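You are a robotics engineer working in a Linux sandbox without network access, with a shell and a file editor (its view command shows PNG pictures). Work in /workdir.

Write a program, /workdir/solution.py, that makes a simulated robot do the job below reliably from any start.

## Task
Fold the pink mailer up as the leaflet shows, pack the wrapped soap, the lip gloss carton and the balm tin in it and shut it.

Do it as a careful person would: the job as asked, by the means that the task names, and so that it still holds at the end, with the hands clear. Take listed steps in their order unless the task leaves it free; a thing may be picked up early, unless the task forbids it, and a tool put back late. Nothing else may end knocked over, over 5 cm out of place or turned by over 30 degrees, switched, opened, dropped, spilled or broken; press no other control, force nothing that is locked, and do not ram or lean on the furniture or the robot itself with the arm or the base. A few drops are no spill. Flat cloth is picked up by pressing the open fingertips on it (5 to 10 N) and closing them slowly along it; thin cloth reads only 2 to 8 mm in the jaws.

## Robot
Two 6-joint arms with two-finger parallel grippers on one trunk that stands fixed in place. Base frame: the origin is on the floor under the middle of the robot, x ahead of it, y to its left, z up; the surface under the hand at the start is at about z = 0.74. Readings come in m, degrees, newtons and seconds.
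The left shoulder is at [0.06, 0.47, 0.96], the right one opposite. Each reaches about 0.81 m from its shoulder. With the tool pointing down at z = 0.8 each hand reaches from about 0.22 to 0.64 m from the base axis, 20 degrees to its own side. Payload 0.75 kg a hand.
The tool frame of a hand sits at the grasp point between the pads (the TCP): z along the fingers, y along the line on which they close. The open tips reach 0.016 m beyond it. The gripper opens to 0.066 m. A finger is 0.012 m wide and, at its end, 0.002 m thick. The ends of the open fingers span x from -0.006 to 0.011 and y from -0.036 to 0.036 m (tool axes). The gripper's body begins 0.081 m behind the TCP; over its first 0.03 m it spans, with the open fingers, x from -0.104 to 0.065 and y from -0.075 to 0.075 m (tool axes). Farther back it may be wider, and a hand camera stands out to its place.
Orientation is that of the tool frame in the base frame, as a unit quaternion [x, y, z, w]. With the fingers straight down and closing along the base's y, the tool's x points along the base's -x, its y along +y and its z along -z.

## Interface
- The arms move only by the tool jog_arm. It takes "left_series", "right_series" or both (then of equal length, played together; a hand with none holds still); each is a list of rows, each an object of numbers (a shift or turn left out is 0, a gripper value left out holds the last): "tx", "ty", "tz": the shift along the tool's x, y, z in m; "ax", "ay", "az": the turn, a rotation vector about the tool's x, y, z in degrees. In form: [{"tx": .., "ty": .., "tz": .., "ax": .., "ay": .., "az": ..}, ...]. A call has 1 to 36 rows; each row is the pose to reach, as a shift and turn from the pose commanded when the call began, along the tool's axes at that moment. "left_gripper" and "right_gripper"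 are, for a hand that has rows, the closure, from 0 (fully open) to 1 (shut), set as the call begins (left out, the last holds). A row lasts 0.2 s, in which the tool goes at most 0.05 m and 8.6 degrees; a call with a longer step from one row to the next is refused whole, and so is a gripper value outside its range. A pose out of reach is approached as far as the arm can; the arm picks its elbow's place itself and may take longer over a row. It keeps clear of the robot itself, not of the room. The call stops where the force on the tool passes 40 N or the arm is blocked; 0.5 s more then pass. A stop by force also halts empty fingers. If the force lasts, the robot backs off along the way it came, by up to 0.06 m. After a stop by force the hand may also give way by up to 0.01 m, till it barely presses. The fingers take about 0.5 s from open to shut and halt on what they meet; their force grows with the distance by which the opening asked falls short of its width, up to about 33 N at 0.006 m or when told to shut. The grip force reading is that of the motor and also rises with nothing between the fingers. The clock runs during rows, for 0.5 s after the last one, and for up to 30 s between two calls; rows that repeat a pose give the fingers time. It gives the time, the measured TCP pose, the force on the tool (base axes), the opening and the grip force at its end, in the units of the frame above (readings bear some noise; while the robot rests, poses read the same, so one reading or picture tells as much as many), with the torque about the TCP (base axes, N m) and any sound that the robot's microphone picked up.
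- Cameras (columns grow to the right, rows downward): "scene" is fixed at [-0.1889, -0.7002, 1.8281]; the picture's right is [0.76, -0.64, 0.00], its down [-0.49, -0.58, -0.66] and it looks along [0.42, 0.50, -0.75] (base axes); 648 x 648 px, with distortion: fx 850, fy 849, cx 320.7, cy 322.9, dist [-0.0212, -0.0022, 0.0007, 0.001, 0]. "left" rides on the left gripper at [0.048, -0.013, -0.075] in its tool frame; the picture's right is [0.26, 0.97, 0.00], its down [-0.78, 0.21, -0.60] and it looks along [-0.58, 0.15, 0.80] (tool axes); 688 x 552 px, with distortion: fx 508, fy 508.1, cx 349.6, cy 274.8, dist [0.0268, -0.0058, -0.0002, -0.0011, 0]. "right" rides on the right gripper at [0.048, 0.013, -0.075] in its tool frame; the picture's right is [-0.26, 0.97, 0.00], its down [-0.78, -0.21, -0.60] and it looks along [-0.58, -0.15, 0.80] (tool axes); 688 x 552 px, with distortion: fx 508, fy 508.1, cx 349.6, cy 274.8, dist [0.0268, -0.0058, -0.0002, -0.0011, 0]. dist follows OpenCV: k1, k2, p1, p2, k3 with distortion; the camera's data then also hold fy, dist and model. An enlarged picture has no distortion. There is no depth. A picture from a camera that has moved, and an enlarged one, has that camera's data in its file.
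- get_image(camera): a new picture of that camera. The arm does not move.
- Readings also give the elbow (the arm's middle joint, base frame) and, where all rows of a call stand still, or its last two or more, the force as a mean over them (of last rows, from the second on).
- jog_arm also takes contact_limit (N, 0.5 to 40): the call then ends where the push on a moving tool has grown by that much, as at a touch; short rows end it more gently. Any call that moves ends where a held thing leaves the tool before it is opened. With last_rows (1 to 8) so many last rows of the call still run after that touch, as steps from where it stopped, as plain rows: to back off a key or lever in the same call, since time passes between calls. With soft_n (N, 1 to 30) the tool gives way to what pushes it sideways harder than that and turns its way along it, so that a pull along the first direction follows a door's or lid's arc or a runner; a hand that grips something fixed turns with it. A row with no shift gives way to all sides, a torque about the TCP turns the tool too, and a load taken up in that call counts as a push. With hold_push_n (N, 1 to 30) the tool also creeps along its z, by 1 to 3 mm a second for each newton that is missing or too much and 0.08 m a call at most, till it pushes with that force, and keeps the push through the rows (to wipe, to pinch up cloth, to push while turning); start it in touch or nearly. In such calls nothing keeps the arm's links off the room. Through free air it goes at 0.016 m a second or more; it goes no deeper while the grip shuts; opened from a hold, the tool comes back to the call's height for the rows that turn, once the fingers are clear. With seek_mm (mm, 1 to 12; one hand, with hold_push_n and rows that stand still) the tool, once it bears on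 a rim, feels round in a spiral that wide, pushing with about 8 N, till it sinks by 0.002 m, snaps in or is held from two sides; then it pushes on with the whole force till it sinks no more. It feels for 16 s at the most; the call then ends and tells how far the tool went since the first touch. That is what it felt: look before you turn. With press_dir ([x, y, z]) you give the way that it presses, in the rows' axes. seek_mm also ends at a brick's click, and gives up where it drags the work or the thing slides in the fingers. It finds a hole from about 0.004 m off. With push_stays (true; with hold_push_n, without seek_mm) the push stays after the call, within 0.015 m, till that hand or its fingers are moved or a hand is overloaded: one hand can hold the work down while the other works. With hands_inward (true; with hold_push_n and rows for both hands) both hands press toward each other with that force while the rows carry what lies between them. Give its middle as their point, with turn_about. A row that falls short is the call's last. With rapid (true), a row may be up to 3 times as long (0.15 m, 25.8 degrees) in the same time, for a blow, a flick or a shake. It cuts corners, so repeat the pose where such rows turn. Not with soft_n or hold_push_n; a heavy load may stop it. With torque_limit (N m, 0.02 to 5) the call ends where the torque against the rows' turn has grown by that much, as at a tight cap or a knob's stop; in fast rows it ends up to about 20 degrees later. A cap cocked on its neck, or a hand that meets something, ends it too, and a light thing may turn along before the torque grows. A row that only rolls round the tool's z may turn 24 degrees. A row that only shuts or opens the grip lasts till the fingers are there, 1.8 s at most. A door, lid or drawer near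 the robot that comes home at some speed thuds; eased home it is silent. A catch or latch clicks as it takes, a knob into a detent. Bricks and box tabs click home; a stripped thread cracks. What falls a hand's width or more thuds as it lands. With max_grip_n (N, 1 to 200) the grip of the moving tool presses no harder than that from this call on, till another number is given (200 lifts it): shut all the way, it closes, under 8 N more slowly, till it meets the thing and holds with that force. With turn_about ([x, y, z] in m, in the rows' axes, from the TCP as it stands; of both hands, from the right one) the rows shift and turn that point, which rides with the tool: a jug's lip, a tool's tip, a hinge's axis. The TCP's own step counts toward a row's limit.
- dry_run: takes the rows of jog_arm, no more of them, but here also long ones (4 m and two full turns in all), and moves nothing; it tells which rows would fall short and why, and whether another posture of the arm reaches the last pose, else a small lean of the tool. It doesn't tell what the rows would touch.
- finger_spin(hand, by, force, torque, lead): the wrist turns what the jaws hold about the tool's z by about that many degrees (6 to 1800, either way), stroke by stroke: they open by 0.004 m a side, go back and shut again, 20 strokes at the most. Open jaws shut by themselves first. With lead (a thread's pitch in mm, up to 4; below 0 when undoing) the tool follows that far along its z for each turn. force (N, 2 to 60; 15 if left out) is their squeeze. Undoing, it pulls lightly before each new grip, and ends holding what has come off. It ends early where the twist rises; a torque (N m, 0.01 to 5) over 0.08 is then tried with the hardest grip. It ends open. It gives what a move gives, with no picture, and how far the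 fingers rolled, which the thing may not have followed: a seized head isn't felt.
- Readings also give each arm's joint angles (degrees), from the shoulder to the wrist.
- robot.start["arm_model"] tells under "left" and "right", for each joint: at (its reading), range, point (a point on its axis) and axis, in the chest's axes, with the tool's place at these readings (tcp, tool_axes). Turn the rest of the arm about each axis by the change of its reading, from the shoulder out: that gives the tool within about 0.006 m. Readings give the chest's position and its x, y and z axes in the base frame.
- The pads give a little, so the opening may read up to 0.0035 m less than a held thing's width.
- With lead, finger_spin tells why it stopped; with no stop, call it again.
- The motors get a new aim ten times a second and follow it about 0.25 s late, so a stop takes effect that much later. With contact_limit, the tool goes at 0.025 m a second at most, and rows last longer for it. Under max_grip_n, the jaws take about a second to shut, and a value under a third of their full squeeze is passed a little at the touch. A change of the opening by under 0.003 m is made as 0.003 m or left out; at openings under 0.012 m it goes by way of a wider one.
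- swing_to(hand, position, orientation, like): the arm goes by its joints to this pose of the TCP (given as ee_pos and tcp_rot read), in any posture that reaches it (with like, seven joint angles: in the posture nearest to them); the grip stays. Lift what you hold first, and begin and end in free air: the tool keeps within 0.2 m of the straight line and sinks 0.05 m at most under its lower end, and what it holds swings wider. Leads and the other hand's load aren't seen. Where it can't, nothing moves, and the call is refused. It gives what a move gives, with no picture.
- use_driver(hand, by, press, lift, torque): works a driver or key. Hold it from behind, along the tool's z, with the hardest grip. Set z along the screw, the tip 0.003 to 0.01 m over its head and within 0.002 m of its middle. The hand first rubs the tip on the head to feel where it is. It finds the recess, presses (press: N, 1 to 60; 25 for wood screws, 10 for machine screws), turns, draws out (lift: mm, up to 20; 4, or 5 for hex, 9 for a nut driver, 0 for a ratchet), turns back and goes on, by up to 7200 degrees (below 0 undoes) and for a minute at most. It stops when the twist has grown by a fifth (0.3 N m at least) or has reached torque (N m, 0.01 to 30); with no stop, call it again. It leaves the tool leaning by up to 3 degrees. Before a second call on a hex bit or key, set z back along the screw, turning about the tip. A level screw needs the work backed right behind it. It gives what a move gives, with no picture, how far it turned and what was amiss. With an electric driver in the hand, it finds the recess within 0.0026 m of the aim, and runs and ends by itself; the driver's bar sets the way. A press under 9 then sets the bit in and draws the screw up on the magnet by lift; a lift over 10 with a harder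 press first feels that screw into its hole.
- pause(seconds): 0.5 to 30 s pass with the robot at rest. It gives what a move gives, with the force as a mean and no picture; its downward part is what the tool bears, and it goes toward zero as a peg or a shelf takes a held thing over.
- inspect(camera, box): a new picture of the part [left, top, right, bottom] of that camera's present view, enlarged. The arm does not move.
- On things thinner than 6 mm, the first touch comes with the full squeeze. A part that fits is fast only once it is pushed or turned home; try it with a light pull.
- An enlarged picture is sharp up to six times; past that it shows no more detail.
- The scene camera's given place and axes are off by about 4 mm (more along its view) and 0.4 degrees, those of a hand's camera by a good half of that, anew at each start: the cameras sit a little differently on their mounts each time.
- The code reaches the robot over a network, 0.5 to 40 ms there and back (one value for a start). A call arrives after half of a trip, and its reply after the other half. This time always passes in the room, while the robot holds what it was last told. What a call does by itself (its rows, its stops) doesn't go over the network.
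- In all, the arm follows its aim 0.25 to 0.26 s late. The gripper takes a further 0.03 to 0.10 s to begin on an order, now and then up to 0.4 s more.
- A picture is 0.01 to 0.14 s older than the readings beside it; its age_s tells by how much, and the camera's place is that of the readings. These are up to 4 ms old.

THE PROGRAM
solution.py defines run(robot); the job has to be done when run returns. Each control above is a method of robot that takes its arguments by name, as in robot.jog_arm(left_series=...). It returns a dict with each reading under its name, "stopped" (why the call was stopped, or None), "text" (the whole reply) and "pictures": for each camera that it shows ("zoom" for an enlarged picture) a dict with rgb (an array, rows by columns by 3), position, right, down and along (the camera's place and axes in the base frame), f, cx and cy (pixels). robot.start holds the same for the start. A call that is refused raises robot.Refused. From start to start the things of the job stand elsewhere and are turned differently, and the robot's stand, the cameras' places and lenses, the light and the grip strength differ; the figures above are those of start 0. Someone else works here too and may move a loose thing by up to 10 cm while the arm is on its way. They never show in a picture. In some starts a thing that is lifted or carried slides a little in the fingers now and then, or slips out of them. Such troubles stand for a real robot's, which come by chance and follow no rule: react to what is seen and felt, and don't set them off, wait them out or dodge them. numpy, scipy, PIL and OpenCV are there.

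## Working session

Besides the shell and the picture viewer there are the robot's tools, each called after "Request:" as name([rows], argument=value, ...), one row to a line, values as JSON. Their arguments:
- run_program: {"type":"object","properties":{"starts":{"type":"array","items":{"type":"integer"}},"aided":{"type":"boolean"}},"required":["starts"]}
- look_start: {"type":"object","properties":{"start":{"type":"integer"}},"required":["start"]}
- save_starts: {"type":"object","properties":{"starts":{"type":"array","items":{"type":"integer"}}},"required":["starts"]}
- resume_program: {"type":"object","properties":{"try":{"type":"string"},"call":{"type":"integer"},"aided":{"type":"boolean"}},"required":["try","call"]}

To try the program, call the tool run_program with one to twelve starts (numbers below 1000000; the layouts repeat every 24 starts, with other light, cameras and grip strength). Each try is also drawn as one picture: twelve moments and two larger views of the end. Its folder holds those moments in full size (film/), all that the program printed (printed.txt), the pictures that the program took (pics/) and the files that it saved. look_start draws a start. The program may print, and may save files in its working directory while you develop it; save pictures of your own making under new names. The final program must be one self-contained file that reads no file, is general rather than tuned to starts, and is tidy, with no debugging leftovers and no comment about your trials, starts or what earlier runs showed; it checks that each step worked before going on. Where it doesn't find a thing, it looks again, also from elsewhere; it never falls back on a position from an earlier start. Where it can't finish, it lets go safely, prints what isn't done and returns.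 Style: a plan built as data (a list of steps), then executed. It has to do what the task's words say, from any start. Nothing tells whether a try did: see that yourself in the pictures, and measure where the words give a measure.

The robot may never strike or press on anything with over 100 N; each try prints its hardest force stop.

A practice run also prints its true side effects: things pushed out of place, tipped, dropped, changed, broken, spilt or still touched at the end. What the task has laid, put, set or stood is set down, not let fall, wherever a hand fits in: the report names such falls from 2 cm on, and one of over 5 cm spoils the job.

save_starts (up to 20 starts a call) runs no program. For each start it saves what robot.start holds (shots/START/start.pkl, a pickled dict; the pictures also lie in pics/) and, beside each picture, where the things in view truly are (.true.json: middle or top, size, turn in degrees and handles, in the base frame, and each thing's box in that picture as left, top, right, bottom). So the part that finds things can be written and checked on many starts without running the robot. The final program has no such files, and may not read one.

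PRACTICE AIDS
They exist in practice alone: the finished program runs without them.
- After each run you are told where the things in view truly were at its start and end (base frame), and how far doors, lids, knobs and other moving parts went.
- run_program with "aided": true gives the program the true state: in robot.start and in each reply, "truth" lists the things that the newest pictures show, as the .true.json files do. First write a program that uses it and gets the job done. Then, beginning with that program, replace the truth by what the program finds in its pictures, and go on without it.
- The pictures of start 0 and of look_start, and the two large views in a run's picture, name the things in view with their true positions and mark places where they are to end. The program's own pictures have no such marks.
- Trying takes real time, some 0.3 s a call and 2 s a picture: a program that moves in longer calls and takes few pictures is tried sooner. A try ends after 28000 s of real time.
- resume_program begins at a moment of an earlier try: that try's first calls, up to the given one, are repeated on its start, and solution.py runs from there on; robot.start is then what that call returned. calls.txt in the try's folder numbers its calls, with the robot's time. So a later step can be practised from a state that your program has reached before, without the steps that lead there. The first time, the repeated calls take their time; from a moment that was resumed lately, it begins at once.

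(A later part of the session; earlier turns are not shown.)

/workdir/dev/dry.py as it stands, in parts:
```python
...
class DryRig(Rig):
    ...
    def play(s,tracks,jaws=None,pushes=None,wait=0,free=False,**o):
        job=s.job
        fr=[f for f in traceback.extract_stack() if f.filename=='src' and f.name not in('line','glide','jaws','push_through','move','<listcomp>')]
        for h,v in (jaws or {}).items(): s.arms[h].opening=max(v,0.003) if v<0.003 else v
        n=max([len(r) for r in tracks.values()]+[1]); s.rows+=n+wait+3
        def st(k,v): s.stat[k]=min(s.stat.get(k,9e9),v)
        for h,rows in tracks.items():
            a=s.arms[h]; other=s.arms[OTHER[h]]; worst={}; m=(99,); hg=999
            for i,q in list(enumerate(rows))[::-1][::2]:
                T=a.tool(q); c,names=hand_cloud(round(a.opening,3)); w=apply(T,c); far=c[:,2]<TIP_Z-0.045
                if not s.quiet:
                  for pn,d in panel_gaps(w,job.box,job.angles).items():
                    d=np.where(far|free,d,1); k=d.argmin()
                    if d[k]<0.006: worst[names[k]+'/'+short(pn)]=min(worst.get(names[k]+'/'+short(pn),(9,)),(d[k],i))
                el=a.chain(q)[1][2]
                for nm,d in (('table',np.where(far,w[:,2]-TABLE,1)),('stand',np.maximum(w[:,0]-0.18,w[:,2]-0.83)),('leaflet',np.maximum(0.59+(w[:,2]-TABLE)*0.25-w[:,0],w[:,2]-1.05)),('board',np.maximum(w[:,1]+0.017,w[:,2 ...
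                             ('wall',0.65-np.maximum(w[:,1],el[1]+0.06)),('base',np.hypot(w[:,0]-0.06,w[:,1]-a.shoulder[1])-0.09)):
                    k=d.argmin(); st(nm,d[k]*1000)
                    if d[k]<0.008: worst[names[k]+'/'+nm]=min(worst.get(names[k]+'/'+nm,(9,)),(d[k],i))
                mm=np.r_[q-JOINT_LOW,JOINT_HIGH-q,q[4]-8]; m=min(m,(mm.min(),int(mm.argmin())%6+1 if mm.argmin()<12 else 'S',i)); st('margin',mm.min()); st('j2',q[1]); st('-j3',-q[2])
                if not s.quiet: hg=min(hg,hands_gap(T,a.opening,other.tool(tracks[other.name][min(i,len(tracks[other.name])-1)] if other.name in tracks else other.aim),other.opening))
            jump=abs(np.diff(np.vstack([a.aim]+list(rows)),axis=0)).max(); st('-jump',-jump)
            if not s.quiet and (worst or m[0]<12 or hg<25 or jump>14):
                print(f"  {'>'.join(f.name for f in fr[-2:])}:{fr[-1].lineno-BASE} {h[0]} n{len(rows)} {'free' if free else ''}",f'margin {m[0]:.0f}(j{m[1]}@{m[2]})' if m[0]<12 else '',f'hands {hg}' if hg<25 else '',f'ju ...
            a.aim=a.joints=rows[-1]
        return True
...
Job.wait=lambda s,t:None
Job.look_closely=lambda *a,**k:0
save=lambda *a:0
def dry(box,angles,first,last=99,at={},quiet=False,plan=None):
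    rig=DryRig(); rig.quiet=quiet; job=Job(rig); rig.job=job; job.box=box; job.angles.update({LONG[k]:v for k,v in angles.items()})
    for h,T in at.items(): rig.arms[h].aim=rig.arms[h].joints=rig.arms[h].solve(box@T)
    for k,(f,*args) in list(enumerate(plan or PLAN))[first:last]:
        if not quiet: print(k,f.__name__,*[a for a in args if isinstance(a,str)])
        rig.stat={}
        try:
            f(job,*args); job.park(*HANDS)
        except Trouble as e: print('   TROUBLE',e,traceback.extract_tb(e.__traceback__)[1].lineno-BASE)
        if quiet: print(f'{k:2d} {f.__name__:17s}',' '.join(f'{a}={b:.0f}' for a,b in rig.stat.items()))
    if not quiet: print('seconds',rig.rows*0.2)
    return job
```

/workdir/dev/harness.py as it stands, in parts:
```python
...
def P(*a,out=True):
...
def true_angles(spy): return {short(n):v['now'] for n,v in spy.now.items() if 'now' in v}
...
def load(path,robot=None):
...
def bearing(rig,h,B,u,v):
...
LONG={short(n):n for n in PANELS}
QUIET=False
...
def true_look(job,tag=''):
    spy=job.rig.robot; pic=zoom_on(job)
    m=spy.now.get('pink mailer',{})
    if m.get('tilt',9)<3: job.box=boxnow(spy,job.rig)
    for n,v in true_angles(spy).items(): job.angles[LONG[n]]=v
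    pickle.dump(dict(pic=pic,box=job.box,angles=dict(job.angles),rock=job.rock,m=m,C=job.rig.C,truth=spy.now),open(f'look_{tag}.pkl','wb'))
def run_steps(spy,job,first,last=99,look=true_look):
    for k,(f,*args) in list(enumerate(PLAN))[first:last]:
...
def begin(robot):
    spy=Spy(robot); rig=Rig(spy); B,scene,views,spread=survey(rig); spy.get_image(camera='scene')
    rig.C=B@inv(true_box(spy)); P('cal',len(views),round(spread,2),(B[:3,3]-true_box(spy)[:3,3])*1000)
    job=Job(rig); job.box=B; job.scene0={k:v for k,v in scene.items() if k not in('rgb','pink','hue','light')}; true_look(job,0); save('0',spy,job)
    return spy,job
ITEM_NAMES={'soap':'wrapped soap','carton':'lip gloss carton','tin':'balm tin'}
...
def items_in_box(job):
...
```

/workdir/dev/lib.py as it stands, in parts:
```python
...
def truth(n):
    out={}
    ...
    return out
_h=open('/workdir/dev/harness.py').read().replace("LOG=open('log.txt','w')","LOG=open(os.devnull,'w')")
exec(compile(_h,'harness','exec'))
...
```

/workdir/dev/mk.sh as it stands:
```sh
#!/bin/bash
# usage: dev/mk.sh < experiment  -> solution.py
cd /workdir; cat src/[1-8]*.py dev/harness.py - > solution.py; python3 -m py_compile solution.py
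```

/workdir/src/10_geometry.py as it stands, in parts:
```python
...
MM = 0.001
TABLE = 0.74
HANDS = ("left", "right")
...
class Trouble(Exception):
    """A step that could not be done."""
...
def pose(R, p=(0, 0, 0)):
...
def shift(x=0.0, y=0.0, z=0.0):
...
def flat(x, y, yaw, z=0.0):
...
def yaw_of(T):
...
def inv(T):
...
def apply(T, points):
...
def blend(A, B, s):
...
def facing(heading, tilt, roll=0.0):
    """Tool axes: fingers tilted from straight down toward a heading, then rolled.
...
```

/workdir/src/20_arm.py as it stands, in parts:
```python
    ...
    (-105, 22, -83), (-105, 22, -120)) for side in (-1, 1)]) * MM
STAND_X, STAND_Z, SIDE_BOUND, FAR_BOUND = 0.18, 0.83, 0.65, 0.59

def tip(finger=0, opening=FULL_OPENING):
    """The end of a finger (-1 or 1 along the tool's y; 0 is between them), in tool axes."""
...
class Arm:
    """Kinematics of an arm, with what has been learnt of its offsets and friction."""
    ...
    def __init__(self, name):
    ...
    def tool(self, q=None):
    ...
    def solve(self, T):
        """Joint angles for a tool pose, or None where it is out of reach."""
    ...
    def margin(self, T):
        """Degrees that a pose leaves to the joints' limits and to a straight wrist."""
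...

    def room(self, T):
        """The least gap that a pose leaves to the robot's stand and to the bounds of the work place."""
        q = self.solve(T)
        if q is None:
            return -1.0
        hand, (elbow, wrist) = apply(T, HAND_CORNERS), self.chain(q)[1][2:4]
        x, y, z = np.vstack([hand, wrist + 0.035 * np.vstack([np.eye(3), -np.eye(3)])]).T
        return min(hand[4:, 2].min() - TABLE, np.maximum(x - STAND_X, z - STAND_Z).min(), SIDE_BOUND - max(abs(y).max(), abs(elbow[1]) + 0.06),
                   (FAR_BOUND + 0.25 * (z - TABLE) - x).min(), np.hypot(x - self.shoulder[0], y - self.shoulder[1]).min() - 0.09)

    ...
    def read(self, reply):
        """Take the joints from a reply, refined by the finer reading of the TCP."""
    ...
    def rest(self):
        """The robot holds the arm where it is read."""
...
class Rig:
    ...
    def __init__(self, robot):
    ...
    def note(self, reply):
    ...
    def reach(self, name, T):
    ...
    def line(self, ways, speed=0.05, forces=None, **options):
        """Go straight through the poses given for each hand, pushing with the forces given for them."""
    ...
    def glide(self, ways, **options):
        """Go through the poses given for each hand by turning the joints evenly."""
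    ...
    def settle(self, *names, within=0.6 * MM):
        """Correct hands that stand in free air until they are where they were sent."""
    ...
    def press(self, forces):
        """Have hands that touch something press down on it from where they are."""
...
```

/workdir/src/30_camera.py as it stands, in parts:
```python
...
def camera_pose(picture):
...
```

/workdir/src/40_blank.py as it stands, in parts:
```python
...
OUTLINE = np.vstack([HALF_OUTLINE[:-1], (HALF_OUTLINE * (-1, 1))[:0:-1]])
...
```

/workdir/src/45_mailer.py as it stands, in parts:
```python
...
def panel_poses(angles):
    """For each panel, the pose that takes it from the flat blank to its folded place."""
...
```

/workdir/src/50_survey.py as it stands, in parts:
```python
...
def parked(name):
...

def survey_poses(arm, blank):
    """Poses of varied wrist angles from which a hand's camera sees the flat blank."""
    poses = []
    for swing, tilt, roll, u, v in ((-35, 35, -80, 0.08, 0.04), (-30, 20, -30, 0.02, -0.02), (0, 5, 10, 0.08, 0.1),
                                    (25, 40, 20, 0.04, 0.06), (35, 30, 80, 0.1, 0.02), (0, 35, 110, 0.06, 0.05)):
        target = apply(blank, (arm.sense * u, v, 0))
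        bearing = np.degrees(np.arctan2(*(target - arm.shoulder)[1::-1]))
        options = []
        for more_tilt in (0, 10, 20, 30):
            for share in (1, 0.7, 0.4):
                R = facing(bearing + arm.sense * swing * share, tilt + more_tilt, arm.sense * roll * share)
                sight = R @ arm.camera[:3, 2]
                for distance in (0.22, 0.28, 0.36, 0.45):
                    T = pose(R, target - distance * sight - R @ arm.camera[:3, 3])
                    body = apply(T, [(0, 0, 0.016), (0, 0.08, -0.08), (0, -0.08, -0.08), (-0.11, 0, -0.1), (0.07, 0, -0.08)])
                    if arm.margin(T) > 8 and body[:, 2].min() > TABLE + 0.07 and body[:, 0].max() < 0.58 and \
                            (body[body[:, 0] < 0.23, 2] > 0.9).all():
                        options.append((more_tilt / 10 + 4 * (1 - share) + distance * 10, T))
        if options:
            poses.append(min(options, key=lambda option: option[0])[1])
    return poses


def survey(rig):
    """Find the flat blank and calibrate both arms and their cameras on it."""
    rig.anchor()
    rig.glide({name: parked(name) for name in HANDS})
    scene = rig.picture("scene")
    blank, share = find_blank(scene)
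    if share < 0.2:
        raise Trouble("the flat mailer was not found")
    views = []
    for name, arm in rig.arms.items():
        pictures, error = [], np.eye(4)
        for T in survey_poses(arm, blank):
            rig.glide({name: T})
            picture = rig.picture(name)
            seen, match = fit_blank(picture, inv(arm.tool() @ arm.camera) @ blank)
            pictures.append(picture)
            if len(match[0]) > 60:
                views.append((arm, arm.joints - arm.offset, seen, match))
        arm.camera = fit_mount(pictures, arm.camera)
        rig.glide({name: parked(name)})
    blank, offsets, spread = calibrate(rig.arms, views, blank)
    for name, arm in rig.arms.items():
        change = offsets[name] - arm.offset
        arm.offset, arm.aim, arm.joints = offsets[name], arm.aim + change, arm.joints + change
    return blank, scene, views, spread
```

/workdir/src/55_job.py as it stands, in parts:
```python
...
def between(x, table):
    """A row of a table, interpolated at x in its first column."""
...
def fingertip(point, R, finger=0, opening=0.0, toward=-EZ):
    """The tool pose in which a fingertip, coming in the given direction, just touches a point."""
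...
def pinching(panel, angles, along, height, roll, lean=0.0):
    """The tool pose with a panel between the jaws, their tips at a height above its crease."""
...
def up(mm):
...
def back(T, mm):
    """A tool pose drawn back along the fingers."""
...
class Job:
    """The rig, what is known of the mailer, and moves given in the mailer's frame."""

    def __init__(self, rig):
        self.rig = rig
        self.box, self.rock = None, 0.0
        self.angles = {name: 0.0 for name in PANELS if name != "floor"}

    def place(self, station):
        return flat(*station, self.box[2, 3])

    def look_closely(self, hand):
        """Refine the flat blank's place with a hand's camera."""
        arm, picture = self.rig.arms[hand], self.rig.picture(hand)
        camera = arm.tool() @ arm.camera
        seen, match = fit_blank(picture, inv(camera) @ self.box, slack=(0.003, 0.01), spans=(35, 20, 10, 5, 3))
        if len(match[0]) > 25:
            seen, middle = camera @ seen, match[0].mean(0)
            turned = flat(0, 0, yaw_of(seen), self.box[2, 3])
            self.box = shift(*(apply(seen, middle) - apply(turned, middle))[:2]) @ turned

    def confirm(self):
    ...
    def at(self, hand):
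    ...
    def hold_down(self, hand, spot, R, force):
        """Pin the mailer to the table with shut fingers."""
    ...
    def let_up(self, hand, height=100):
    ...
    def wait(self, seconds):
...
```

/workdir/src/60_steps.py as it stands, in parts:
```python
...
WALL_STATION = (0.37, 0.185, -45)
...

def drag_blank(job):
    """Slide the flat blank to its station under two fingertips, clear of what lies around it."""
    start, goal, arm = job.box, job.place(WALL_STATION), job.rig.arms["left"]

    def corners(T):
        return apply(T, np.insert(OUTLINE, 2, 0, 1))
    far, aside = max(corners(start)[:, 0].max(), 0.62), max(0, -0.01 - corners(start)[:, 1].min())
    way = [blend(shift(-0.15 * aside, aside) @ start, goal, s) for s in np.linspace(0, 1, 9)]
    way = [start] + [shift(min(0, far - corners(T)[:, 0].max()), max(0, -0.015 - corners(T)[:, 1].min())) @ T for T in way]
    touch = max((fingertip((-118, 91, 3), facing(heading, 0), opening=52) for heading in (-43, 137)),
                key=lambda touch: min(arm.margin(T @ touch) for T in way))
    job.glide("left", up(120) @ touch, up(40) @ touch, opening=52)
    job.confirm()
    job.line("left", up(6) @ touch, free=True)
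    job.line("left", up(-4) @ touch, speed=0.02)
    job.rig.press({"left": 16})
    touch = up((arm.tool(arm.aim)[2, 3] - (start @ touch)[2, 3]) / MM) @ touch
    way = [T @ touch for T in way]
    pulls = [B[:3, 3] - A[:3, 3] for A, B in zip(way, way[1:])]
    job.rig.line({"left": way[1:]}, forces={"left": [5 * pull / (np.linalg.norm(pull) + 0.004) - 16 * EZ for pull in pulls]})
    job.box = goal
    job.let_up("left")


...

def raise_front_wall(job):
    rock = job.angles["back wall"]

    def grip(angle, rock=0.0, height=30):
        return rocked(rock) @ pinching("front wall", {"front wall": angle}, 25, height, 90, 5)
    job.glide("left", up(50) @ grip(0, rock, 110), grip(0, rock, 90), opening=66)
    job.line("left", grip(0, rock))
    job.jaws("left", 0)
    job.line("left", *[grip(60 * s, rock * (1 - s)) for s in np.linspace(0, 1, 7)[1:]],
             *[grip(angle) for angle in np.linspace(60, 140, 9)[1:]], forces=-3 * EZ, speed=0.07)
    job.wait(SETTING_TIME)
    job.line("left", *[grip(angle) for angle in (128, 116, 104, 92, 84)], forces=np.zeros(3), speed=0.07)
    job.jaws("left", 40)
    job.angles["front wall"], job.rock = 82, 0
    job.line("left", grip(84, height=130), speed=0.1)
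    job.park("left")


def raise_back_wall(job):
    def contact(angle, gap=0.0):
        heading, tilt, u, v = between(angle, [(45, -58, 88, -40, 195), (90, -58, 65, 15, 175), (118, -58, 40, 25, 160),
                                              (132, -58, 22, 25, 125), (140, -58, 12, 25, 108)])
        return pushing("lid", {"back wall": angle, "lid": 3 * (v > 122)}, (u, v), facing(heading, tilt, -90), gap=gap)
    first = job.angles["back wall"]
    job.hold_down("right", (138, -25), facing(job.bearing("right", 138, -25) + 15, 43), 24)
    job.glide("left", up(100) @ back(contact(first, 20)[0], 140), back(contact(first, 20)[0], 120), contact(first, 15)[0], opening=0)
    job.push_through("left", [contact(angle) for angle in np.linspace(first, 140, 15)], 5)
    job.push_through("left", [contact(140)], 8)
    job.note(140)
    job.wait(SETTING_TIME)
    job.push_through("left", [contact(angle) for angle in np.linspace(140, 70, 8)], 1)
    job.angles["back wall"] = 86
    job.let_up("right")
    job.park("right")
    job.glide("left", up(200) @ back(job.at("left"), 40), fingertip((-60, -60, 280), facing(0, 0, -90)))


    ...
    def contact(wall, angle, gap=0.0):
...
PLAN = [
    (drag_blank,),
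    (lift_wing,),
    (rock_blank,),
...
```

```bash
cd /workdir; python3 - <<'E'
s=open('/workdir/src/60_steps.py').read()
a=s.index('def drag_blank'); b=s.index('def raise_front_wall')
s=s[:a]+'''HANDLES = {"left lid wing": (-136, 192), "left back ear": (-145, 86)}    # where flaps are taken at their edges


def spanning(flap, roll, angle, height, opening):
    """The tool pose with one fingertip on the card and the other outside a flap's edge, tilted by an angle."""
    R, (u, v) = facing(180, angle, roll), HANDLES[flap]
    return pose(R, np.array([u + 62, v, height]) * MM - R @ tip(int(np.sign(R[0, 1])), opening * MM))


def scooping(flap, inside, height):
    """The tool pose with the lower finger so far inside a flap's edge."""
    R, (u, v) = facing(0, 52, -90), HANDLES[flap]
    return fingertip((u + inside, v, height), R, -int(np.sign(R[2, 1])), 30)


def holding(flap, wall=0, angle=38, lean=0):
    return pinching(flap, {"back wall": wall, flap: angle}, HANDLES[flap][1], 30, -90, lean)


def lift_ease(job, flap, roll):
    return job.ease("left", *[spanning(flap, roll, *way, 66) for way in ((-2, 70), (-2, 0), (35, 0), (35, 60))])


def lift_flap(job, flap):
    """Pinch a flap between its edge and the card, and bend it up far enough to get a finger under it."""
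    def span(*way):
        return spanning(flap, roll, *way)
    if job.angles[flap] > 12:
        return
    roll = max((-90, 90), key=lambda roll: lift_ease(job, flap, roll) - roll / 30)
    job.glide("left", span(-2, 90, 66), span(-2, 40, 66), opening=66)
    job.confirm()
    job.look_closely("left")
    job.line("left", span(-2, 8, 66), free=True)
    job.rig.settle("left")
    job.look_closely("left")
    job.line("left", span(-2, 1, 66), speed=0.012)
    job.rig.press({"left": 18})
    height = 1 + (job.at("left")[2, 3] - span(-2, 1, 66)[2, 3]) / MM
    job.line("left", span(-2, height, 61), opening=0, max_grip_n=9, wait=2, speed=0.012)
    job.note("pinch")
    job.line("left", *[span(angle, height, 61) for angle in (10, 20, 28, 35)], speed=0.03)
    job.note("bent")
    job.wait(2)
    job.line("left", span(35, height + 2, 66), forces=np.zeros(3), opening=66, max_grip_n=200, wait=1)
    job.line("left", span(35, 70, 66))
    job.angles[flap] = 17


def take_flap(job, flap):
    """Slide a finger under a lifted flap and grip it."""
    job.glide("left", scooping(flap, -14, 100), scooping(flap, -14, 50), opening=30)
    job.line("left", scooping(flap, -14, 3), free=True)
    job.line("left", scooping(flap, 22, 4))
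    job.line("left", holding(flap), opening=0, wait=3)
    job.note("gripped")
    job.check_grip("left", flap)


def leave_flap(job, flap):
    job.line("left", scooping(flap, 22, 6), opening=30, wait=1)
    job.line("left", scooping(flap, -16, 8), scooping(flap, -16, 110), speed=0.1)
    job.angles[flap] = 19


def fetch_blank(job):
    """Take the flat blank by a flap and slide it to its station, clear of what lies around it."""
    def corners(T):
        return apply(T, np.insert(OUTLINE, 2, 0, 1))

    def ease(flap):
        return min(max(lift_ease(job, flap, roll) for roll in (-90, 90)), job.ease("left", scooping(flap, -14, 50), holding(flap)))
    flap = "left lid wing" if ease("left lid wing") > min(12, ease("left back ear")) else "left back ear"
    lift_flap(job, flap)
    take_flap(job, flap)
    start, goal = job.box, job.place(WALL_STATION)
    far, aside = max(corners(start)[:, 0].max(), corners(goal)[:, 0].max()), max(0, -0.01 - corners(start)[:, 1].min())
    way = [blend(shift(-0.15 * aside, aside) @ start, goal, s) for s in np.linspace(0, 1, 9)]
    way = [shift(min(0, far - corners(T)[:, 0].max()), max(0, -0.015 - corners(T)[:, 1].min())) @ T for T in way[:-1]]
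    job.rig.line({"left": [up(3) @ T @ holding(flap) for T in way] + [goal @ holding(flap)]}, speed=0.06)
    job.box = goal
    job.note("there")
    leave_flap(job, flap)


def rock_blank(job):
    """Start the back wall's crease by the wing, then lay the lid down so that the floor tips up."""
    wing = "left lid wing"

    def grip(wall):
        return holding(wing, wall, *between(wall, [(0, 38, 0), (15, 34, -25), (35, 25, -55), (60, 15, -72), (120, 10, -72)]))
    job.hold_down("right", (55, -15), facing(job.bearing("right", 55, -15) + 12, 46), 22)
    take_flap(job, wing)
    walls = np.linspace(0, 105, 17)[1:]
    job.line("left", *map(grip, walls), forces=[3 * panel_poses({"back wall": wall})["lid"][:3, 2] for wall in walls], speed=0.08)
    job.note(105)
    job.wait(4)
    job.line("left", grip(90), grip(75), grip(62), holding(wing, 55, 18, -55), holding(wing, 50, 20, -40), holding(wing, 48, 20, -32),
             forces=np.zeros(3), speed=0.1)
    job.let_up("right", 30)
    job.rig.line({"right": shift(0, -0.2, 0.12) @ job.box @ job.at("right")}, speed=0.15)
    job.line("left", *[holding(wing, *way) for way in ((40, 20, -30), (30, 22, -25), (20, 26, -18), (10, 32, -10), (0, 38, 0))], speed=0.08)
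    job.note("laid")
    leave_flap(job, wing)
    job.angles["back wall"] = job.rock = 45


'''+s[b:]
s=s.replace('''    (drag_blank,),
    (lift_wing,),''','''    (fetch_blank,),
    (lift_flap, "left lid wing"),''')
s=s.replace('''up(100) @ back(contact(first, 20)[0], 140), back(contact(first, 20)[0], 120), contact(first, 15)[0], opening=0)''','''up(130) @ back(contact(first, 20)[0], 85), back(contact(first, 20)[0], 75), contact(first, 15)[0], opening=0)''')
s=s.replace('''    rock = job.angles["back wall"]
''','''    rock = job.rock
''')
open('/workdir/src/60_steps.py','w').write(s)
s=open('/workdir/src/55_job.py').read()
s=s.replace('''        self.box, self.rock = None, 0.0
''','''        self.box, self.rock, self.nearer = None, 0.0, 0.0
''')
s=s.replace('''        return flat(*station, self.box[2, 3])
''','''        return shift(-self.nearer) @ flat(*station, self.box[2, 3])

    def ease(self, hand, *poses):
        """How well a hand gets to poses: its least margin, in degrees to the joints' limits or in mm to the room."""
        arm = self.rig.arms[hand]
        return min(min(arm.margin(self.box @ T), arm.room(self.box @ T, self.far) / MM + 8) for T in poses)

    def check_grip(self, hand, thing, least=0.8, most=7):
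        if not least < self.rig.arms[hand].opening / MM < most:
            raise Trouble(f"the {hand} hand has no hold of the {thing}")
''')
s=s.replace('''            seen, middle = camera @ seen, match[0].mean(0)
            turned = flat(0, 0, yaw_of(seen), self.box[2, 3])
            self.box = shift(*(apply(seen, middle) - apply(turned, middle))[:2]) @ turned
''','''            middle = match[0].mean(0)
            self.box = self.box @ shift((apply(inv(self.box) @ camera @ seen, middle) - middle)[0])
''')
open('/workdir/src/55_job.py','w').write(s)
s=open('/workdir/src/20_arm.py').read()
s=s.replace('def room(self, T):','def room(self, T, far):').replace('(FAR_BOUND + 0.25','(far + 0.25').replace('SIDE_BOUND, FAR_BOUND = 0.18, 0.83, 0.65, 0.59','SIDE_BOUND = 0.18, 0.83, 0.65')
open('/workdir/src/20_arm.py','w').write(s)
s=open('/workdir/src/55_job.py').read()
s=s.replace('''    def __init__(self, rig):
        self.rig = rig
        self.box, self.rock, self.nearer = None, 0.0, 0.0
''','''    def __init__(self, rig, blank):
        self.rig, self.box, self.rock = rig, blank, 0.0
        self.far = far_bound(blank)
        self.nearer = np.clip(0.625 - self.far, 0, 0.025)
''')
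open('/workdir/src/55_job.py','w').write(s)
s=open('/workdir/src/50_survey.py').read()
s=s.replace('''def survey_poses(''','''def far_bound(blank):
    """How far ahead the table counts as free: the leaflet stands behind the blank."""
    return max(0.585, blank[0, 3] + 0.275)


def survey_poses(''')
s=s.replace('''                    body = apply(T, [(0, 0, 0.016), (0, 0.08, -0.08), (0, -0.08, -0.08), (-0.11, 0, -0.1), (0.07, 0, -0.08)])
                    if arm.margin(T) > 8 and body[:, 2].min() > TABLE + 0.07 and body[:, 0].max() < 0.58 and \\
                            (body[body[:, 0] < 0.23, 2] > 0.9).all():
''','''                    if arm.margin(T) > 8 and arm.room(shift(z=-0.03) @ T, far_bound(blank)) > 0.035 and \\
                            apply(T, tip())[2] > TABLE + 0.07 and arm.solve(T)[2] < 142:
''')
open('/workdir/src/50_survey.py','w').write(s)
s=open('/workdir/dev/harness.py').read()
s=s.replace("job=Job(rig); job.box=B;","job=Job(rig,B);")
s=s.replace("    for n,v in true_angles(spy).items(): job.angles[LONG[n]]=v\n","    for n,v in true_angles(spy).items(): job.angles[LONG[n]]=v\n    job.rock=m.get('tilt',0) if m.get('tilt',0)>10 else 0\n")
open('/workdir/dev/harness.py','w').write(s)
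s=open('/workdir/dev/dry.py').read()
s=s.replace("job=Job(rig); rig.job=job; job.box=box;","job=Job(rig,box); rig.job=job; job.__dict__.update(more);").replace("plan=None):","plan=None,**more):").replace("Job.look_closely=","Job.check_grip=Job.look_closely=").replace("0.59+(w","job.far+(w")
open('/workdir/dev/dry.py','w').write(s)
E
cat > /tmp/t.py <<'E'
exec(open('/workdir/dev/dry.py').read())
t=truth(9); Job.find=lambda j,i:(*t[ITEM_NAMES[i]]['centre'][:2],t[ITEM_NAMES[i]]['yaw'])
for n in range(24):
    m=truth(n)['pink mailer']; B=flat(*m['centre'][:2],m['yaw'],TABLE); st=pickle.load(open(f'/workdir/shots/{n}/start.pkl','rb')); c=[]
    for h in HANDS:
        a=Arm(h); a.read(st); a.rest(); a.camera=inv(a.command)@camera_pose(st['pictures'][h]); c.append(len(survey_poses(a,B)))
    print(n,c,end=''); dry(B,{},0,1,quiet=True)
dry(flat(0.345,0.185,-45,TABLE),{},1,99,quiet=True,far=0.585,nearer=0.025)
for r in (25,35,55,62): dry(flat(0.345,0.185,-45,TABLE),dict(bw=r,llwi=20),3,5,quiet=True,far=0.585,rock=r);dry(flat(0.37,0.185,-45,TABLE),dict(bw=r,llwi=20),3,5,quiet=True,far=0.625,rock=r)
E
python3 /tmp/t.py
```

```text
0 [3, 4] 0 fetch_blank       table=9 stand=19 leaflet=0 board=50 wall=89 base=20 margin=8 j2=-17 -j3=-163 -jump=-12
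1 [2, 4] 0 fetch_blank       table=9 stand=19 leaflet=147 board=92 wall=86 base=20 margin=9 j2=-17 -j3=-163 -jump=-12
2 [1, 6] 0 fetch_blank       table=9 stand=19 leaflet=135 board=219 wall=11 base=20 margin=9 j2=-17 -j3=-163 -jump=-12
3 [1, 6] 0 fetch_blank       table=9 stand=19 leaflet=185 board=219 wall=14 base=20 margin=9 j2=-17 -j3=-163 -jump=-12
4 [1, 6] 0 fetch_blank       table=9 stand=71 leaflet=81 board=219 wall=13 base=105 margin=15 j2=-17 -j3=-145 -jump=-7
5 [2, 4] 0 fetch_blank       table=9 stand=-1 leaflet=48 board=113 wall=86 base=-5 margin=4 j2=-17 -j3=-168 -jump=-18
6 [2, 5] 0 fetch_blank       table=9 stand=19 leaflet=107 board=132 wall=91 base=20 margin=9 j2=-17 -j3=-163 -jump=-12
7 [2, 6] 0 fetch_blank       table=9 stand=19 leaflet=147 board=148 wall=89 base=20 margin=9 j2=-17 -j3=-163 -jump=-12
8 [1, 5] 0 fetch_blank       table=9 stand=54 leaflet=57 board=172 wall=61 base=89 margin=15 j2=-17 -j3=-150 -jump=-8
9 [2, 5] 0 fetch_blank       table=9 stand=19 leaflet=143 board=146 wall=88 base=20 margin=9 j2=-17 -j3=-163 -jump=-12
10 [1, 5] 0 fetch_blank       table=9 stand=54 leaflet=85 board=219 wall=50 base=89 margin=22 j2=-17 -j3=-150 -jump=-8
11 [2, 6] 0 fetch_blank       table=9 stand=19 leaflet=181 board=142 wall=98 base=20 margin=9 j2=-17 -j3=-163 -jump=-12
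12 [0, 5] 0 fetch_blank       table=9 stand=-1 leaflet=201 board=219 wall=-6 base=-5 margin=4 j2=-17 -j3=-168 -jump=-14
13 [0, 5] 0 fetch_blank       table=9 stand=54 leaflet=96 board=188 wall=61 base=89 margin=22 j2=-17 -j3=-150 -jump=-8
14 [1, 5] 0 fetch_blank       table=9 stand=71 leaflet=90 board=200 wall=65 base=105 margin=15 j2=-17 -j3=-145 -jump=-7
15 [2, 6] 0 fetch_blank       table=9 stand=19 leaflet=108 board=210 wall=67 base=20 margin=9 j2=-17 -j3=-163 -jump=-12
16 [2, 6] 0 fetch_blank       table=9 stand=19 leaflet=105 board=182 wall=85 base=20 margin=9 j2=-17 -j3=-163 -jump=-12
17 [1, 4] 0 fetch_blank       table=9 stand=54 leaflet=59 board=141 wall=61 base=89 margin=13 j2=-17 -j3=-150 -jump=-8
18 [1, 6] 0 fetch_blank       table=9 stand=71 leaflet=21 board=219 wall=24 base=105 margin=14 j2=-17 -j3=-145 -jump=-8
19 [2, 6] 0 fetch_blank       table=9 stand=19 leaflet=160 board=183 wall=82 base=20 margin=9 j2=-17 -j3=-163 -jump=-12
20 [3, 4] 0 fetch_blank       table=9 stand=19 leaflet=9 board=64 wall=90 base=20 margin=9 j2=-17 -j3=-163 -jump=-12
21 [0, 5] 0 fetch_blank       table=9 stand=54 leaflet=103 board=219 wall=49 base=89 margin=20 j2=-17 -j3=-150 -jump=-8
22 [0, 5] 0 fetch_blank       table=9 stand=54 leaflet=49 board=219 wall=19 base=89 margin=22 j2=-17 -j3=-150 -jump=-8
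23 [2, 4] 0 fetch_blank       table=9 stand=-1 leaflet=97 board=57 wall=85 base=-5 margin=4 j2=-17 -j3=-168 -jump=-14
 1 lift_flap         table=29 stand=130 leaflet=88 board=219 wall=103 base=105 margin=23 j2=-17 -j3=-122 -jump=-7
 2 rock_blank        table=9 stand=47 leaflet=135 board=19 wall=52 base=85 margin=7 j2=-17 -j3=-150 -jump=-24
 3 raise_front_wall  table=16 stand=31 leaflet=107 board=36 wall=103 base=105 margin=17 j2=-17 -j3=-120 -jump=-13
 4 raise_back_wall   table=12 stand=136 leaflet=14 board=-4 wall=15 base=105 margin=8 j2=-17 -j3=-120 -jump=-13
 5 turn_mailer       table=66 stand=42 leaflet=90 board=79 wall=103 base=105 margin=21 j2=-17 -j3=-120 -jump=-9
 6 fold_ears         table=15 stand=34 leaflet=20 board=15 wall=12 base=64 margin=14 j2=-17 -j3=-146 -jump=-5
 7 turn_mailer       table=66 stand=37 leaflet=90 board=112 wall=103 base=105 margin=22 j2=-17 -j3=-128 -jump=-10
 8 fold_ears         table=15 stand=4 leaflet=44 board=15 wall=9 base=35 margin=15 j2=-17 -j3=-144 -jump=-7
 9 straighten_lid    table=31 stand=91 leaflet=76 board=15 wall=54 base=105 margin=13 j2=-17 -j3=-122 -jump=-8
10 roll_side         table=30 stand=27 leaflet=155 board=5 wall=103 base=98 margin=12 j2=-18 -j3=-141 -jump=-12
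11 roll_side         table=30 stand=24 leaflet=170 board=40 wall=88 base=105 margin=7 j2=-17 -j3=-139 -jump=-25
12 fold_wing         table=65 stand=29 leaflet=40 board=59 wall=103 base=105 margin=10 j2=-17 -j3=-133 -jump=-8
13 fold_wing         table=65 stand=26 leaflet=22 board=60 wall=103 base=105 margin=16 j2=-17 -j3=-121 -jump=-8
14 turn_mailer       table=70 stand=22 leaflet=174 board=37 wall=103 base=105 margin=23 j2=-17 -j3=-120 -jump=-6
15 pack              table=44 stand=36 leaflet=182 board=129 wall=103 base=105 margin=14 j2=-17 -j3=-131 -jump=-5
16 pack              table=45 stand=42 leaflet=158 board=129 wall=103 base=105 margin=15 j2=-17 -j3=-124 -jump=-6
17 pack              table=42 stand=61 leaflet=111 board=129 wall=103 base=105 margin=15 j2=-17 -j3=-126 -jump=-7
18 crease_tuck       table=82 stand=18 leaflet=215 board=83 wall=98 base=105 margin=13 j2=-17 -j3=-122 -jump=-10
19 shut_lid          table=106 stand=51 leaflet=126 board=45 wall=103 base=105 margin=19 j2=-17 -j3=-120 -jump=-6
 3 raise_front_wall  table=16 stand=-11 leaflet=107 board=16 wall=103 base=105 margin=6 j2=-17 -j3=-120 -jump=-13
 4 raise_back_wall   table=-31 stand=136 leaflet=-12 board=-4 wall=1 base=105 margin=2 j2=-17 -j3=-120 -jump=-10
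 3 raise_front_wall  table=16 stand=12 leaflet=122 board=16 wall=103 base=105 margin=7 j2=-17 -j3=-120 -jump=-12
 4 raise_back_wall   table=-31 stand=150 leaflet=3 board=-4 wall=1 base=105 margin=-1 j2=-17 -j3=-120 -jump=-9
 3 raise_front_wall  table=16 stand=18 leaflet=107 board=36 wall=103 base=105 margin=12 j2=-17 -j3=-120 -jump=-13
 4 raise_back_wall   table=-8 stand=136 leaflet=-0 board=-4 wall=7 base=105 margin=7 j2=-17 -j3=-120 -jump=-14
 3 raise_front_wall  table=16 stand=31 leaflet=122 board=36 wall=103 base=105 margin=13 j2=-17 -j3=-120 -jump=-12
 4 raise_back_wall   table=-8 stand=150 leaflet=16 board=-4 wall=7 base=105 margin=4 j2=-17 -j3=-120 -jump=-14
 3 raise_front_wall  table=16 stand=31 leaflet=107 board=36 wall=103 base=105 margin=20 j2=-17 -j3=-120 -jump=-13
 4 raise_back_wall   table=21 stand=136 leaflet=27 board=-4 wall=36 base=105 margin=8 j2=-17 -j3=-120 -jump=-12
 3 raise_front_wall  table=16 stand=56 leaflet=122 board=36 wall=103 base=105 margin=17 j2=-17 -j3=-120 -jump=-12
 4 raise_back_wall   table=21 stand=148 leaflet=42 board=-4 wall=36 base=105 margin=10 j2=-17 -j3=-120 -jump=-11
 3 raise_front_wall  table=16 stand=31 leaflet=107 board=36 wall=103 base=105 margin=20 j2=-17 -j3=-120 -jump=-13
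 4 raise_back_wall   table=21 stand=136 leaflet=36 board=-4 wall=52 base=105 margin=8 j2=-17 -j3=-120 -jump=-11
 3 raise_front_wall  table=16 stand=56 leaflet=122 board=36 wall=103 base=105 margin=17 j2=-17 -j3=-120 -jump=-12
 4 raise_back_wall   table=21 stand=150 leaflet=51 board=-4 wall=52 base=105 margin=10 j2=-17 -j3=-120 -jump=-10
```

```bash
cd /workdir; python3 - <<'E'
s=open('/workdir/src/20_arm.py').read()
s=s.replace('def room(self, T, far):','def room(self, T, bounds):').replace('(far + 0.25','(bounds[0] + 0.25').replace('STAND_X, STAND_Z, SIDE_BOUND = 0.18, 0.83, 0.65','STAND_X, STAND_Z = 0.18, 0.83').replace('SIDE_BOUND - max','bounds[1] - max')
open('/workdir/src/20_arm.py','w').write(s)
s=open('/workdir/src/50_survey.py').read()
a=s.index('def far_bound'); b=s.index('def survey(rig)')
s=s[:a]+'''def free_bounds(blank):
    """How far ahead and aside the room counts as free; the leaflet stands behind the blank."""
    return max(0.585, blank[0, 3] + 0.275), max(0.65, blank[1, 3] + 0.53)


def survey_poses(arm, blank, count=6):
    """Poses of varied joint angles from which a hand's camera sees the flat blank, in the order of a short tour."""
    def roomy(T):
        return arm.margin(T) > 8 and arm.room(shift(z=-0.03) @ T, free_bounds(blank)) > 0.03 and \\
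            apply(T, tip())[2] > TABLE + 0.07 and arm.solve(T)[2] < 142

    def distance(q, others):
        return min(np.linalg.norm((q - other) * (1.5, 1.5, 1.5, 1, 1.5, 0.5)) for other in others)
    options, chance = [], np.random.default_rng(0)
    for _ in range(1200):
        u, v, swing, tilt, roll, away = chance.uniform((-0.09, -0.04, -50, 0, -100, 0.21), (0.09, 0.13, 50, 55, 100, 0.27))
        target = apply(blank, (u, v, 0))
        R = facing(np.degrees(np.arctan2(*(target - arm.shoulder)[1::-1])) + swing, tilt, roll)
        sight = R @ arm.camera[:3, 2]
        T = pose(R, target - away * sight - R @ arm.camera[:3, 3])
        if sight[2] < -0.6 and roomy(T) and abs(arm.solve(T)[3]) < 75:
            options.append(arm.solve(T))
    tour, chosen = [arm.solve(parked(arm.name))], [np.mean(options, 0)] if options else []
    for _ in range(min(count, len(options))):
        chosen.append(max(options, key=lambda q: distance(q, chosen)))
    chosen = chosen[1:]
    while chosen:
        tour.append(chosen.pop(int(np.argmin([distance(q, tour[-1:]) for q in chosen]))))
    return [arm.tool(q) for q in tour[1:]]


'''+s[b:]
open('/workdir/src/50_survey.py','w').write(s)
s=open('/workdir/src/55_job.py').read()
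s=s.replace('''        self.far = far_bound(blank)
        self.nearer = np.clip(0.625 - self.far, 0, 0.025)
''','''        self.bounds = free_bounds(blank)
''').replace("shift(-self.nearer) @","shift(-np.clip(0.625 - self.bounds[0], 0, 0.025)) @").replace("self.far)","self.bounds)")
s=s.replace('''    def ease(self, hand, *poses):''','''    def ease(self, hand, poses, box=None):''').replace('''        arm = self.rig.arms[hand]
        return min(min(arm.margin(self.box @ T), arm.room(self.box @ T, self.bounds) / MM + 8) for T in poses)''','''        arm, box = self.rig.arms[hand], self.box if box is None else box
        return min(min(arm.margin(box @ T), arm.room(box @ T, self.bounds) / MM + 8) for T in poses)''')
open('/workdir/src/55_job.py','w').write(s)
s=open('/workdir/src/60_steps.py').read()
s=s.replace('''def lift_ease(job, flap, roll):
    return job.ease("left", *[spanning(flap, roll, *way, 66) for way in ((-2, 70), (-2, 0), (35, 0), (35, 60))])
''','''def lift_ease(job, flap, roll, box=None):
    return job.ease("left", [spanning(flap, roll, *way, 66) for way in ((-2, 70), (-2, 0), (35, 0), (35, 60))], box)


def take_ease(job, flap, box=None):
    ways = [scooping(flap, -16, 100), scooping(flap, -16, 50), holding(flap)]
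    return min(job.ease("left", ways, box), (150 - job.rig.reach("left", (job.box if box is None else box) @ ways[0])[2]) + 12
               if job.ease("left", ways, box) > 0 else 0)
''')
a=s.index('def fetch_blank'); b=s.index('def rock_blank')
s=s[:a]+'''def on_free_table(job, T):
    """A pose of the flat blank, shifted away from the leaflet and the board as far as needed."""
    corners = np.insert(OUTLINE, 2, 0, 1)
    far = max(apply(job.box, corners)[:, 0].max(), job.bounds[0] + 0.02)
    return shift(min(0, far - apply(T, corners)[:, 0].max()), max(0, -0.015 - apply(T, corners)[:, 1].min())) @ T


def slide_blank(job, flap, goal):
    start = on_free_table(job, job.box)
    way = [on_free_table(job, blend(start, goal, s)) for s in np.linspace(0, 1, 9)[:-1]]
    job.rig.line({"left": [up(3) @ T @ holding(flap) for T in way] + [goal @ holding(flap)]}, speed=0.06)
    job.box = goal
    job.note("there")


def fetch_blank(job):
    """Where the hand cannot get at the lid's wing, slide the blank by an ear to where it can."""
    wing, ear = HANDLES

    def wing_ease(box):
        return min(max(lift_ease(job, wing, roll, box) for roll in (-90, 90)), take_ease(job, wing, box))
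    if wing_ease(job.box) > 11:
        return
    places = [on_free_table(job, job.place((x, y, yaw))) for x in (0.37, 0.39) for y in (0.15, 0.19, 0.23) for yaw in (-72, -66, -60, -54)]
    goal = max(places, key=lambda box: min(wing_ease(box), take_ease(job, ear, box) + 4))
    job.note(f"goal {goal[:2,3]*1000} {yaw_of(goal):.0f} {wing_ease(goal):.0f} {take_ease(job, ear, goal):.0f}")
    lift_flap(job, ear)
    take_flap(job, ear)
    slide_blank(job, ear, goal)
    leave_flap(job, ear)


'''+s[b:]
s=s.replace('''    job.hold_down("right", (55, -15), facing(job.bearing("right", 55, -15) + 12, 46), 22)
    take_flap(job, wing)
''','''    take_flap(job, wing)
    slide_blank(job, wing, job.place(WALL_STATION))
    job.hold_down("right", (55, -15), facing(job.bearing("right", 55, -15) + 12, 46), 22)
''')
s=s.replace("scooping(flap, -16, 110)","scooping(flap, -16, 100)")
open('/workdir/src/60_steps.py','w').write(s)
s=open('/workdir/dev/dry.py').read()
s=s.replace("job.far+","job.bounds[0]+").replace("0.65-np.max","job.bounds[1]-np.max")
open('/workdir/dev/dry.py','w').write(s)
E
cat > /tmp/t.py <<'E'
exec(open('/workdir/dev/dry.py').read())
import time
Job.note=lambda j,t: print(t,end=' ') if str(t).startswith('goal') else 0
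for n in range(24):
    m=truth(n)['pink mailer']; B=flat(*m['centre'][:2],m['yaw'],TABLE); st=pickle.load(open(f'/workdir/shots/{n}/start.pkl','rb')); c=[]
    for h in HANDS:
        a=Arm(h); a.read(st); a.rest(); a.camera=inv(a.command)@camera_pose(st['pictures'][h]); t0=time.time(); ps=survey_poses(a,B); qs=[a.solve(T) for T in [parked(h)]+ps+[parked(h)]]
        way=[a.tool(q0+(q1-q0)*s) for q0,q1 in zip(qs,qs[1:]) for s in np.linspace(0,1,8)]
        c.append((len(ps),round(min(a.room(T,free_bounds(B)) for T in way)*1000),round(min(apply(T,tip())[2] for T in way)*1000-740),np.ptp(qs[1:-1],axis=0).round().astype(int).tolist()))
    print(n,c,round(time.time()-t0,1)); dry(B,{},0,1,quiet=True)
E
python3 /tmp/t.py | cut -c1-200
```

```text
0 [(6, 43, 78, [45, 49, 94, 101, 62, 289]), (6, 35, 61, [29, 37, 74, 97, 56, 296])] 0.1
goal [363.5 230. ] -60 18 17  0 fetch_blank       table=9 stand=63 leaflet=0 board=50 wall=57 base=102 margin=8 j2=-17 -j3=-146 -jump=-11
1 [(6, 53, 66, [38, 57, 108, 80, 66, 275]), (6, 37, 61, [34, 33, 77, 111, 63, 288])] 0.1
goal [367.3 230. ] -60 18 17  0 fetch_blank       table=9 stand=67 leaflet=147 board=92 wall=58 base=105 margin=12 j2=-17 -j3=-145 -jump=-7
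2 [(6, 37, 69, [64, 46, 87, 90, 66, 286]), (3, 70, 85, [13, 7, 1, 44, 9, 25])] 0.1
goal [370. 230.] -60 17 18  0 fetch_blank       table=9 stand=70 leaflet=135 board=219 wall=171 base=105 margin=25 j2=-17 -j3=-144 -jump=-7
3 [(6, 33, 69, [69, 45, 84, 91, 64, 296]), (2, 72, 86, [3, 2, 7, 40, 13, 24])] 0.1
 0 fetch_blank       table=290 stand=154 leaflet=345 board=219 wall=270 base=105 margin=44 j2=-17 -j3=-120 -jump=-0
4 [(6, 38, 88, [75, 56, 100, 68, 58, 301]), (6, 37, 77, [19, 13, 40, 66, 53, 152])] 0.1
 0 fetch_blank       table=290 stand=154 leaflet=301 board=219 wall=220 base=105 margin=44 j2=-17 -j3=-120 -jump=-0
5 [(6, 44, 79, [28, 52, 99, 93, 69, 296]), (6, 34, 67, [26, 34, 72, 68, 61, 245])] 0.1
goal [306.7 214.9] -72 18 18  0 fetch_blank       table=9 stand=68 leaflet=48 board=113 wall=83 base=98 margin=22 j2=-17 -j3=-144 -jump=-6
6 [(6, 51, 78, [50, 56, 104, 90, 64, 295]), (6, 30, 66, [27, 30, 70, 104, 66, 282])] 0.1
goal [370. 230.] -60 17 18  0 fetch_blank       table=9 stand=70 leaflet=107 board=132 wall=79 base=105 margin=11 j2=-17 -j3=-144 -jump=-7
7 [(6, 37, 78, [53, 57, 111, 80, 65, 306]), (6, 39, 70, [28, 32, 67, 101, 65, 260])] 0.1
goal [370. 230.] -60 17 18  0 fetch_blank       table=9 stand=70 leaflet=147 board=148 wall=98 base=105 margin=18 j2=-17 -j3=-144 -jump=-7
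8 [(6, 41, 92, [43, 51, 92, 55, 63, 291]), (6, 45, 72, [23, 31, 73, 98, 51, 242])] 0.1
 0 fetch_blank       table=290 stand=154 leaflet=256 board=219 wall=143 base=105 margin=44 j2=-17 -j3=-120 -jump=-0
9 [(6, 49, 74, [43, 47, 88, 76, 66, 291]), (6, 38, 73, [28, 29, 68, 99, 46, 277])] 0.1
goal [381.8 230. ] -54 18 13  0 fetch_blank       table=9 stand=53 leaflet=143 board=146 wall=97 base=93 margin=19 j2=-17 -j3=-149 -jump=-7
10 [(6, 39, 76, [76, 53, 94, 81, 55, 300]), (6, 49, 81, [19, 22, 57, 76, 45, 121])] 0.1
 0 fetch_blank       table=290 stand=154 leaflet=259 board=219 wall=181 base=105 margin=44 j2=-17 -j3=-120 -jump=-0
11 [(6, 42, 75, [50, 57, 100, 94, 65, 285]), (6, 38, 78, [31, 24, 64, 103, 69, 248])] 0.1
goal [370. 230.] -60 17 18  0 fetch_blank       table=9 stand=70 leaflet=181 board=142 wall=67 base=105 margin=14 j2=-17 -j3=-144 -jump=-7
12 [(6, 27, 81, [88, 38, 64, 116, 36, 308]), (6, 47, 78, [13, 15, 37, 78, 33, 86])] 0.1
 0 fetch_blank       table=290 stand=154 leaflet=246 board=219 wall=251 base=105 margin=44 j2=-17 -j3=-120 -jump=-0
13 [(6, 39, 71, [72, 61, 104, 68, 61, 291]), (6, 32, 86, [25, 34, 77, 85, 53, 212])] 0.1
 0 fetch_blank       table=290 stand=154 leaflet=246 board=219 wall=130 base=105 margin=44 j2=-17 -j3=-120 -jump=-0
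14 [(6, 42, 65, [48, 54, 106, 96, 73, 297]), (6, 39, 61, [27, 34, 69, 97, 55, 243])] 0.1
 0 fetch_blank       table=290 stand=154 leaflet=291 board=219 wall=124 base=105 margin=44 j2=-17 -j3=-120 -jump=-0
15 [(6, 33, 61, [60, 58, 114, 99, 71, 296]), (6, 39, 67, [23, 21, 40, 78, 52, 145])] 0.1
goal [370. 230.] -60 17 18  0 fetch_blank       table=9 stand=70 leaflet=108 board=210 wall=168 base=105 margin=17 j2=-17 -j3=-144 -jump=-6
16 [(6, 21, 79, [59, 57, 109, 97, 67, 292]), (6, 43, 76, [22, 21, 51, 78, 53, 146])] 0.1
goal [370. 230.] -60 17 18  0 fetch_blank       table=9 stand=70 leaflet=105 board=182 wall=144 base=105 margin=16 j2=-17 -j3=-144 -jump=-6
17 [(6, 39, 88, [39, 55, 103, 86, 62, 282]), (6, 46, 83, [27, 30, 74, 96, 64, 248])] 0.1
 0 fetch_blank       table=290 stand=154 leaflet=246 board=219 wall=103 base=105 margin=44 j2=-17 -j3=-120 -jump=-0
18 [(6, 47, 74, [41, 55, 100, 91, 70, 295]), (6, 26, 77, [19, 22, 41, 74, 53, 132])] 0.1
 0 fetch_blank       table=290 stand=154 leaflet=300 board=219 wall=222 base=105 margin=44 j2=-17 -j3=-120 -jump=-0
19 [(6, 46, 74, [49, 52, 99, 79, 74, 297]), (6, 55, 88, [21, 28, 53, 75, 41, 163])] 0.1
goal [370. 230.] -60 17 18  0 fetch_blank       table=9 stand=70 leaflet=160 board=183 wall=132 base=105 margin=16 j2=-17 -j3=-144 -jump=-7
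20 [(6, 56, 78, [45, 50, 98, 102, 62, 294]), (6, 44, 73, [28, 33, 80, 110, 65, 292])] 0.1
goal [369.5 230. ] -60 17 18  0 fetch_blank       table=9 stand=69 leaflet=9 board=64 wall=58 base=105 margin=9 j2=-17 -j3=-144 -jump=-10
21 [(6, 38, 77, [65, 42, 75, 72, 49, 301]), (6, 46, 74, [14, 27, 68, 79, 44, 196])] 0.1
 0 fetch_blank       table=290 stand=154 leaflet=246 board=219 wall=183 base=105 margin=44 j2=-17 -j3=-120 -jump=-0
22 [(6, 40, 71, [78, 42, 76, 73, 44, 297]), (6, 44, 78, [12, 19, 49, 77, 43, 120])] 0.1
 0 fetch_blank       table=290 stand=154 leaflet=247 board=219 wall=213 base=105 margin=44 j2=-17 -j3=-120 -jump=-0
23 [(6, 43, 72, [38, 48, 94, 82, 67, 301]), (6, 38, 68, [29, 42, 91, 105, 69, 268])] 0.1
goal [306.7 214.9] -72 18 18  0 fetch_blank       table=9 stand=68 leaflet=97 board=57 wall=62 base=98 margin=13 j2=-17 -j3=-144 -jump=-7
```

```bash
cd /workdir; python3 - <<'E'
s=open('/workdir/src/50_survey.py').read()
s=s.replace("range(1200)","range(3000)").replace("(0.09, 0.13, 50, 55, 100, 0.27))","(0.09, 0.13, 50, 55, 100, 0.42))")
s=s.replace("options.append(arm.solve(T))","options.append((arm.solve(T), away))")
s=s.replace("[np.mean(options, 0)] if options else []","[np.mean([q for q, _ in options], 0)] if options else []")
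s=s.replace("chosen.append(max(options, key=lambda q: distance(q, chosen)))","chosen.append(max(options, key=lambda option: distance(option[0], chosen) / option[1] ** 1.5)[0])")
open('/workdir/src/50_survey.py','w').write(s)
E
python3 /tmp/t.py | grep -v fetch | cut -c1-200 | sed -n '1,5p;13p;23p'
dev/mk.sh <<'E'
def run(robot):
    global QUIET; QUIET=True
    try:
        spy,job=begin(robot)
        run_steps(spy,job,0,99)
        items_in_box(job)
    except Trouble as e: P('TROUBLE',e)
E
```

```text
0 [(6, 48, 43, [31, 43, 87, 136, 62, 285]), (6, 53, 67, [24, 31, 73, 75, 59, 239])] 0.4
1 [(6, 57, 53, [28, 49, 94, 105, 64, 262]), (6, 36, 75, [27, 30, 75, 84, 69, 272])] 0.4
2 [(6, 40, 72, [66, 34, 71, 128, 48, 295]), (6, 38, 101, [24, 29, 56, 88, 65, 223])] 0.2
3 [(6, 20, 72, [59, 36, 77, 89, 53, 298]), (6, 62, 101, [36, 25, 60, 90, 59, 219])] 0.1
4 [(6, 81, 58, [68, 37, 76, 100, 48, 291]), (6, 49, 74, [13, 23, 51, 72, 68, 161])] 0.2
12 [(6, 59, 73, [50, 39, 86, 73, 62, 304]), (6, 42, 76, [34, 22, 53, 71, 64, 215])] 0.2
22 [(6, 44, 60, [80, 36, 72, 113, 55, 296]), (6, 48, 75, [14, 27, 58, 80, 52, 197])] 0.2
```

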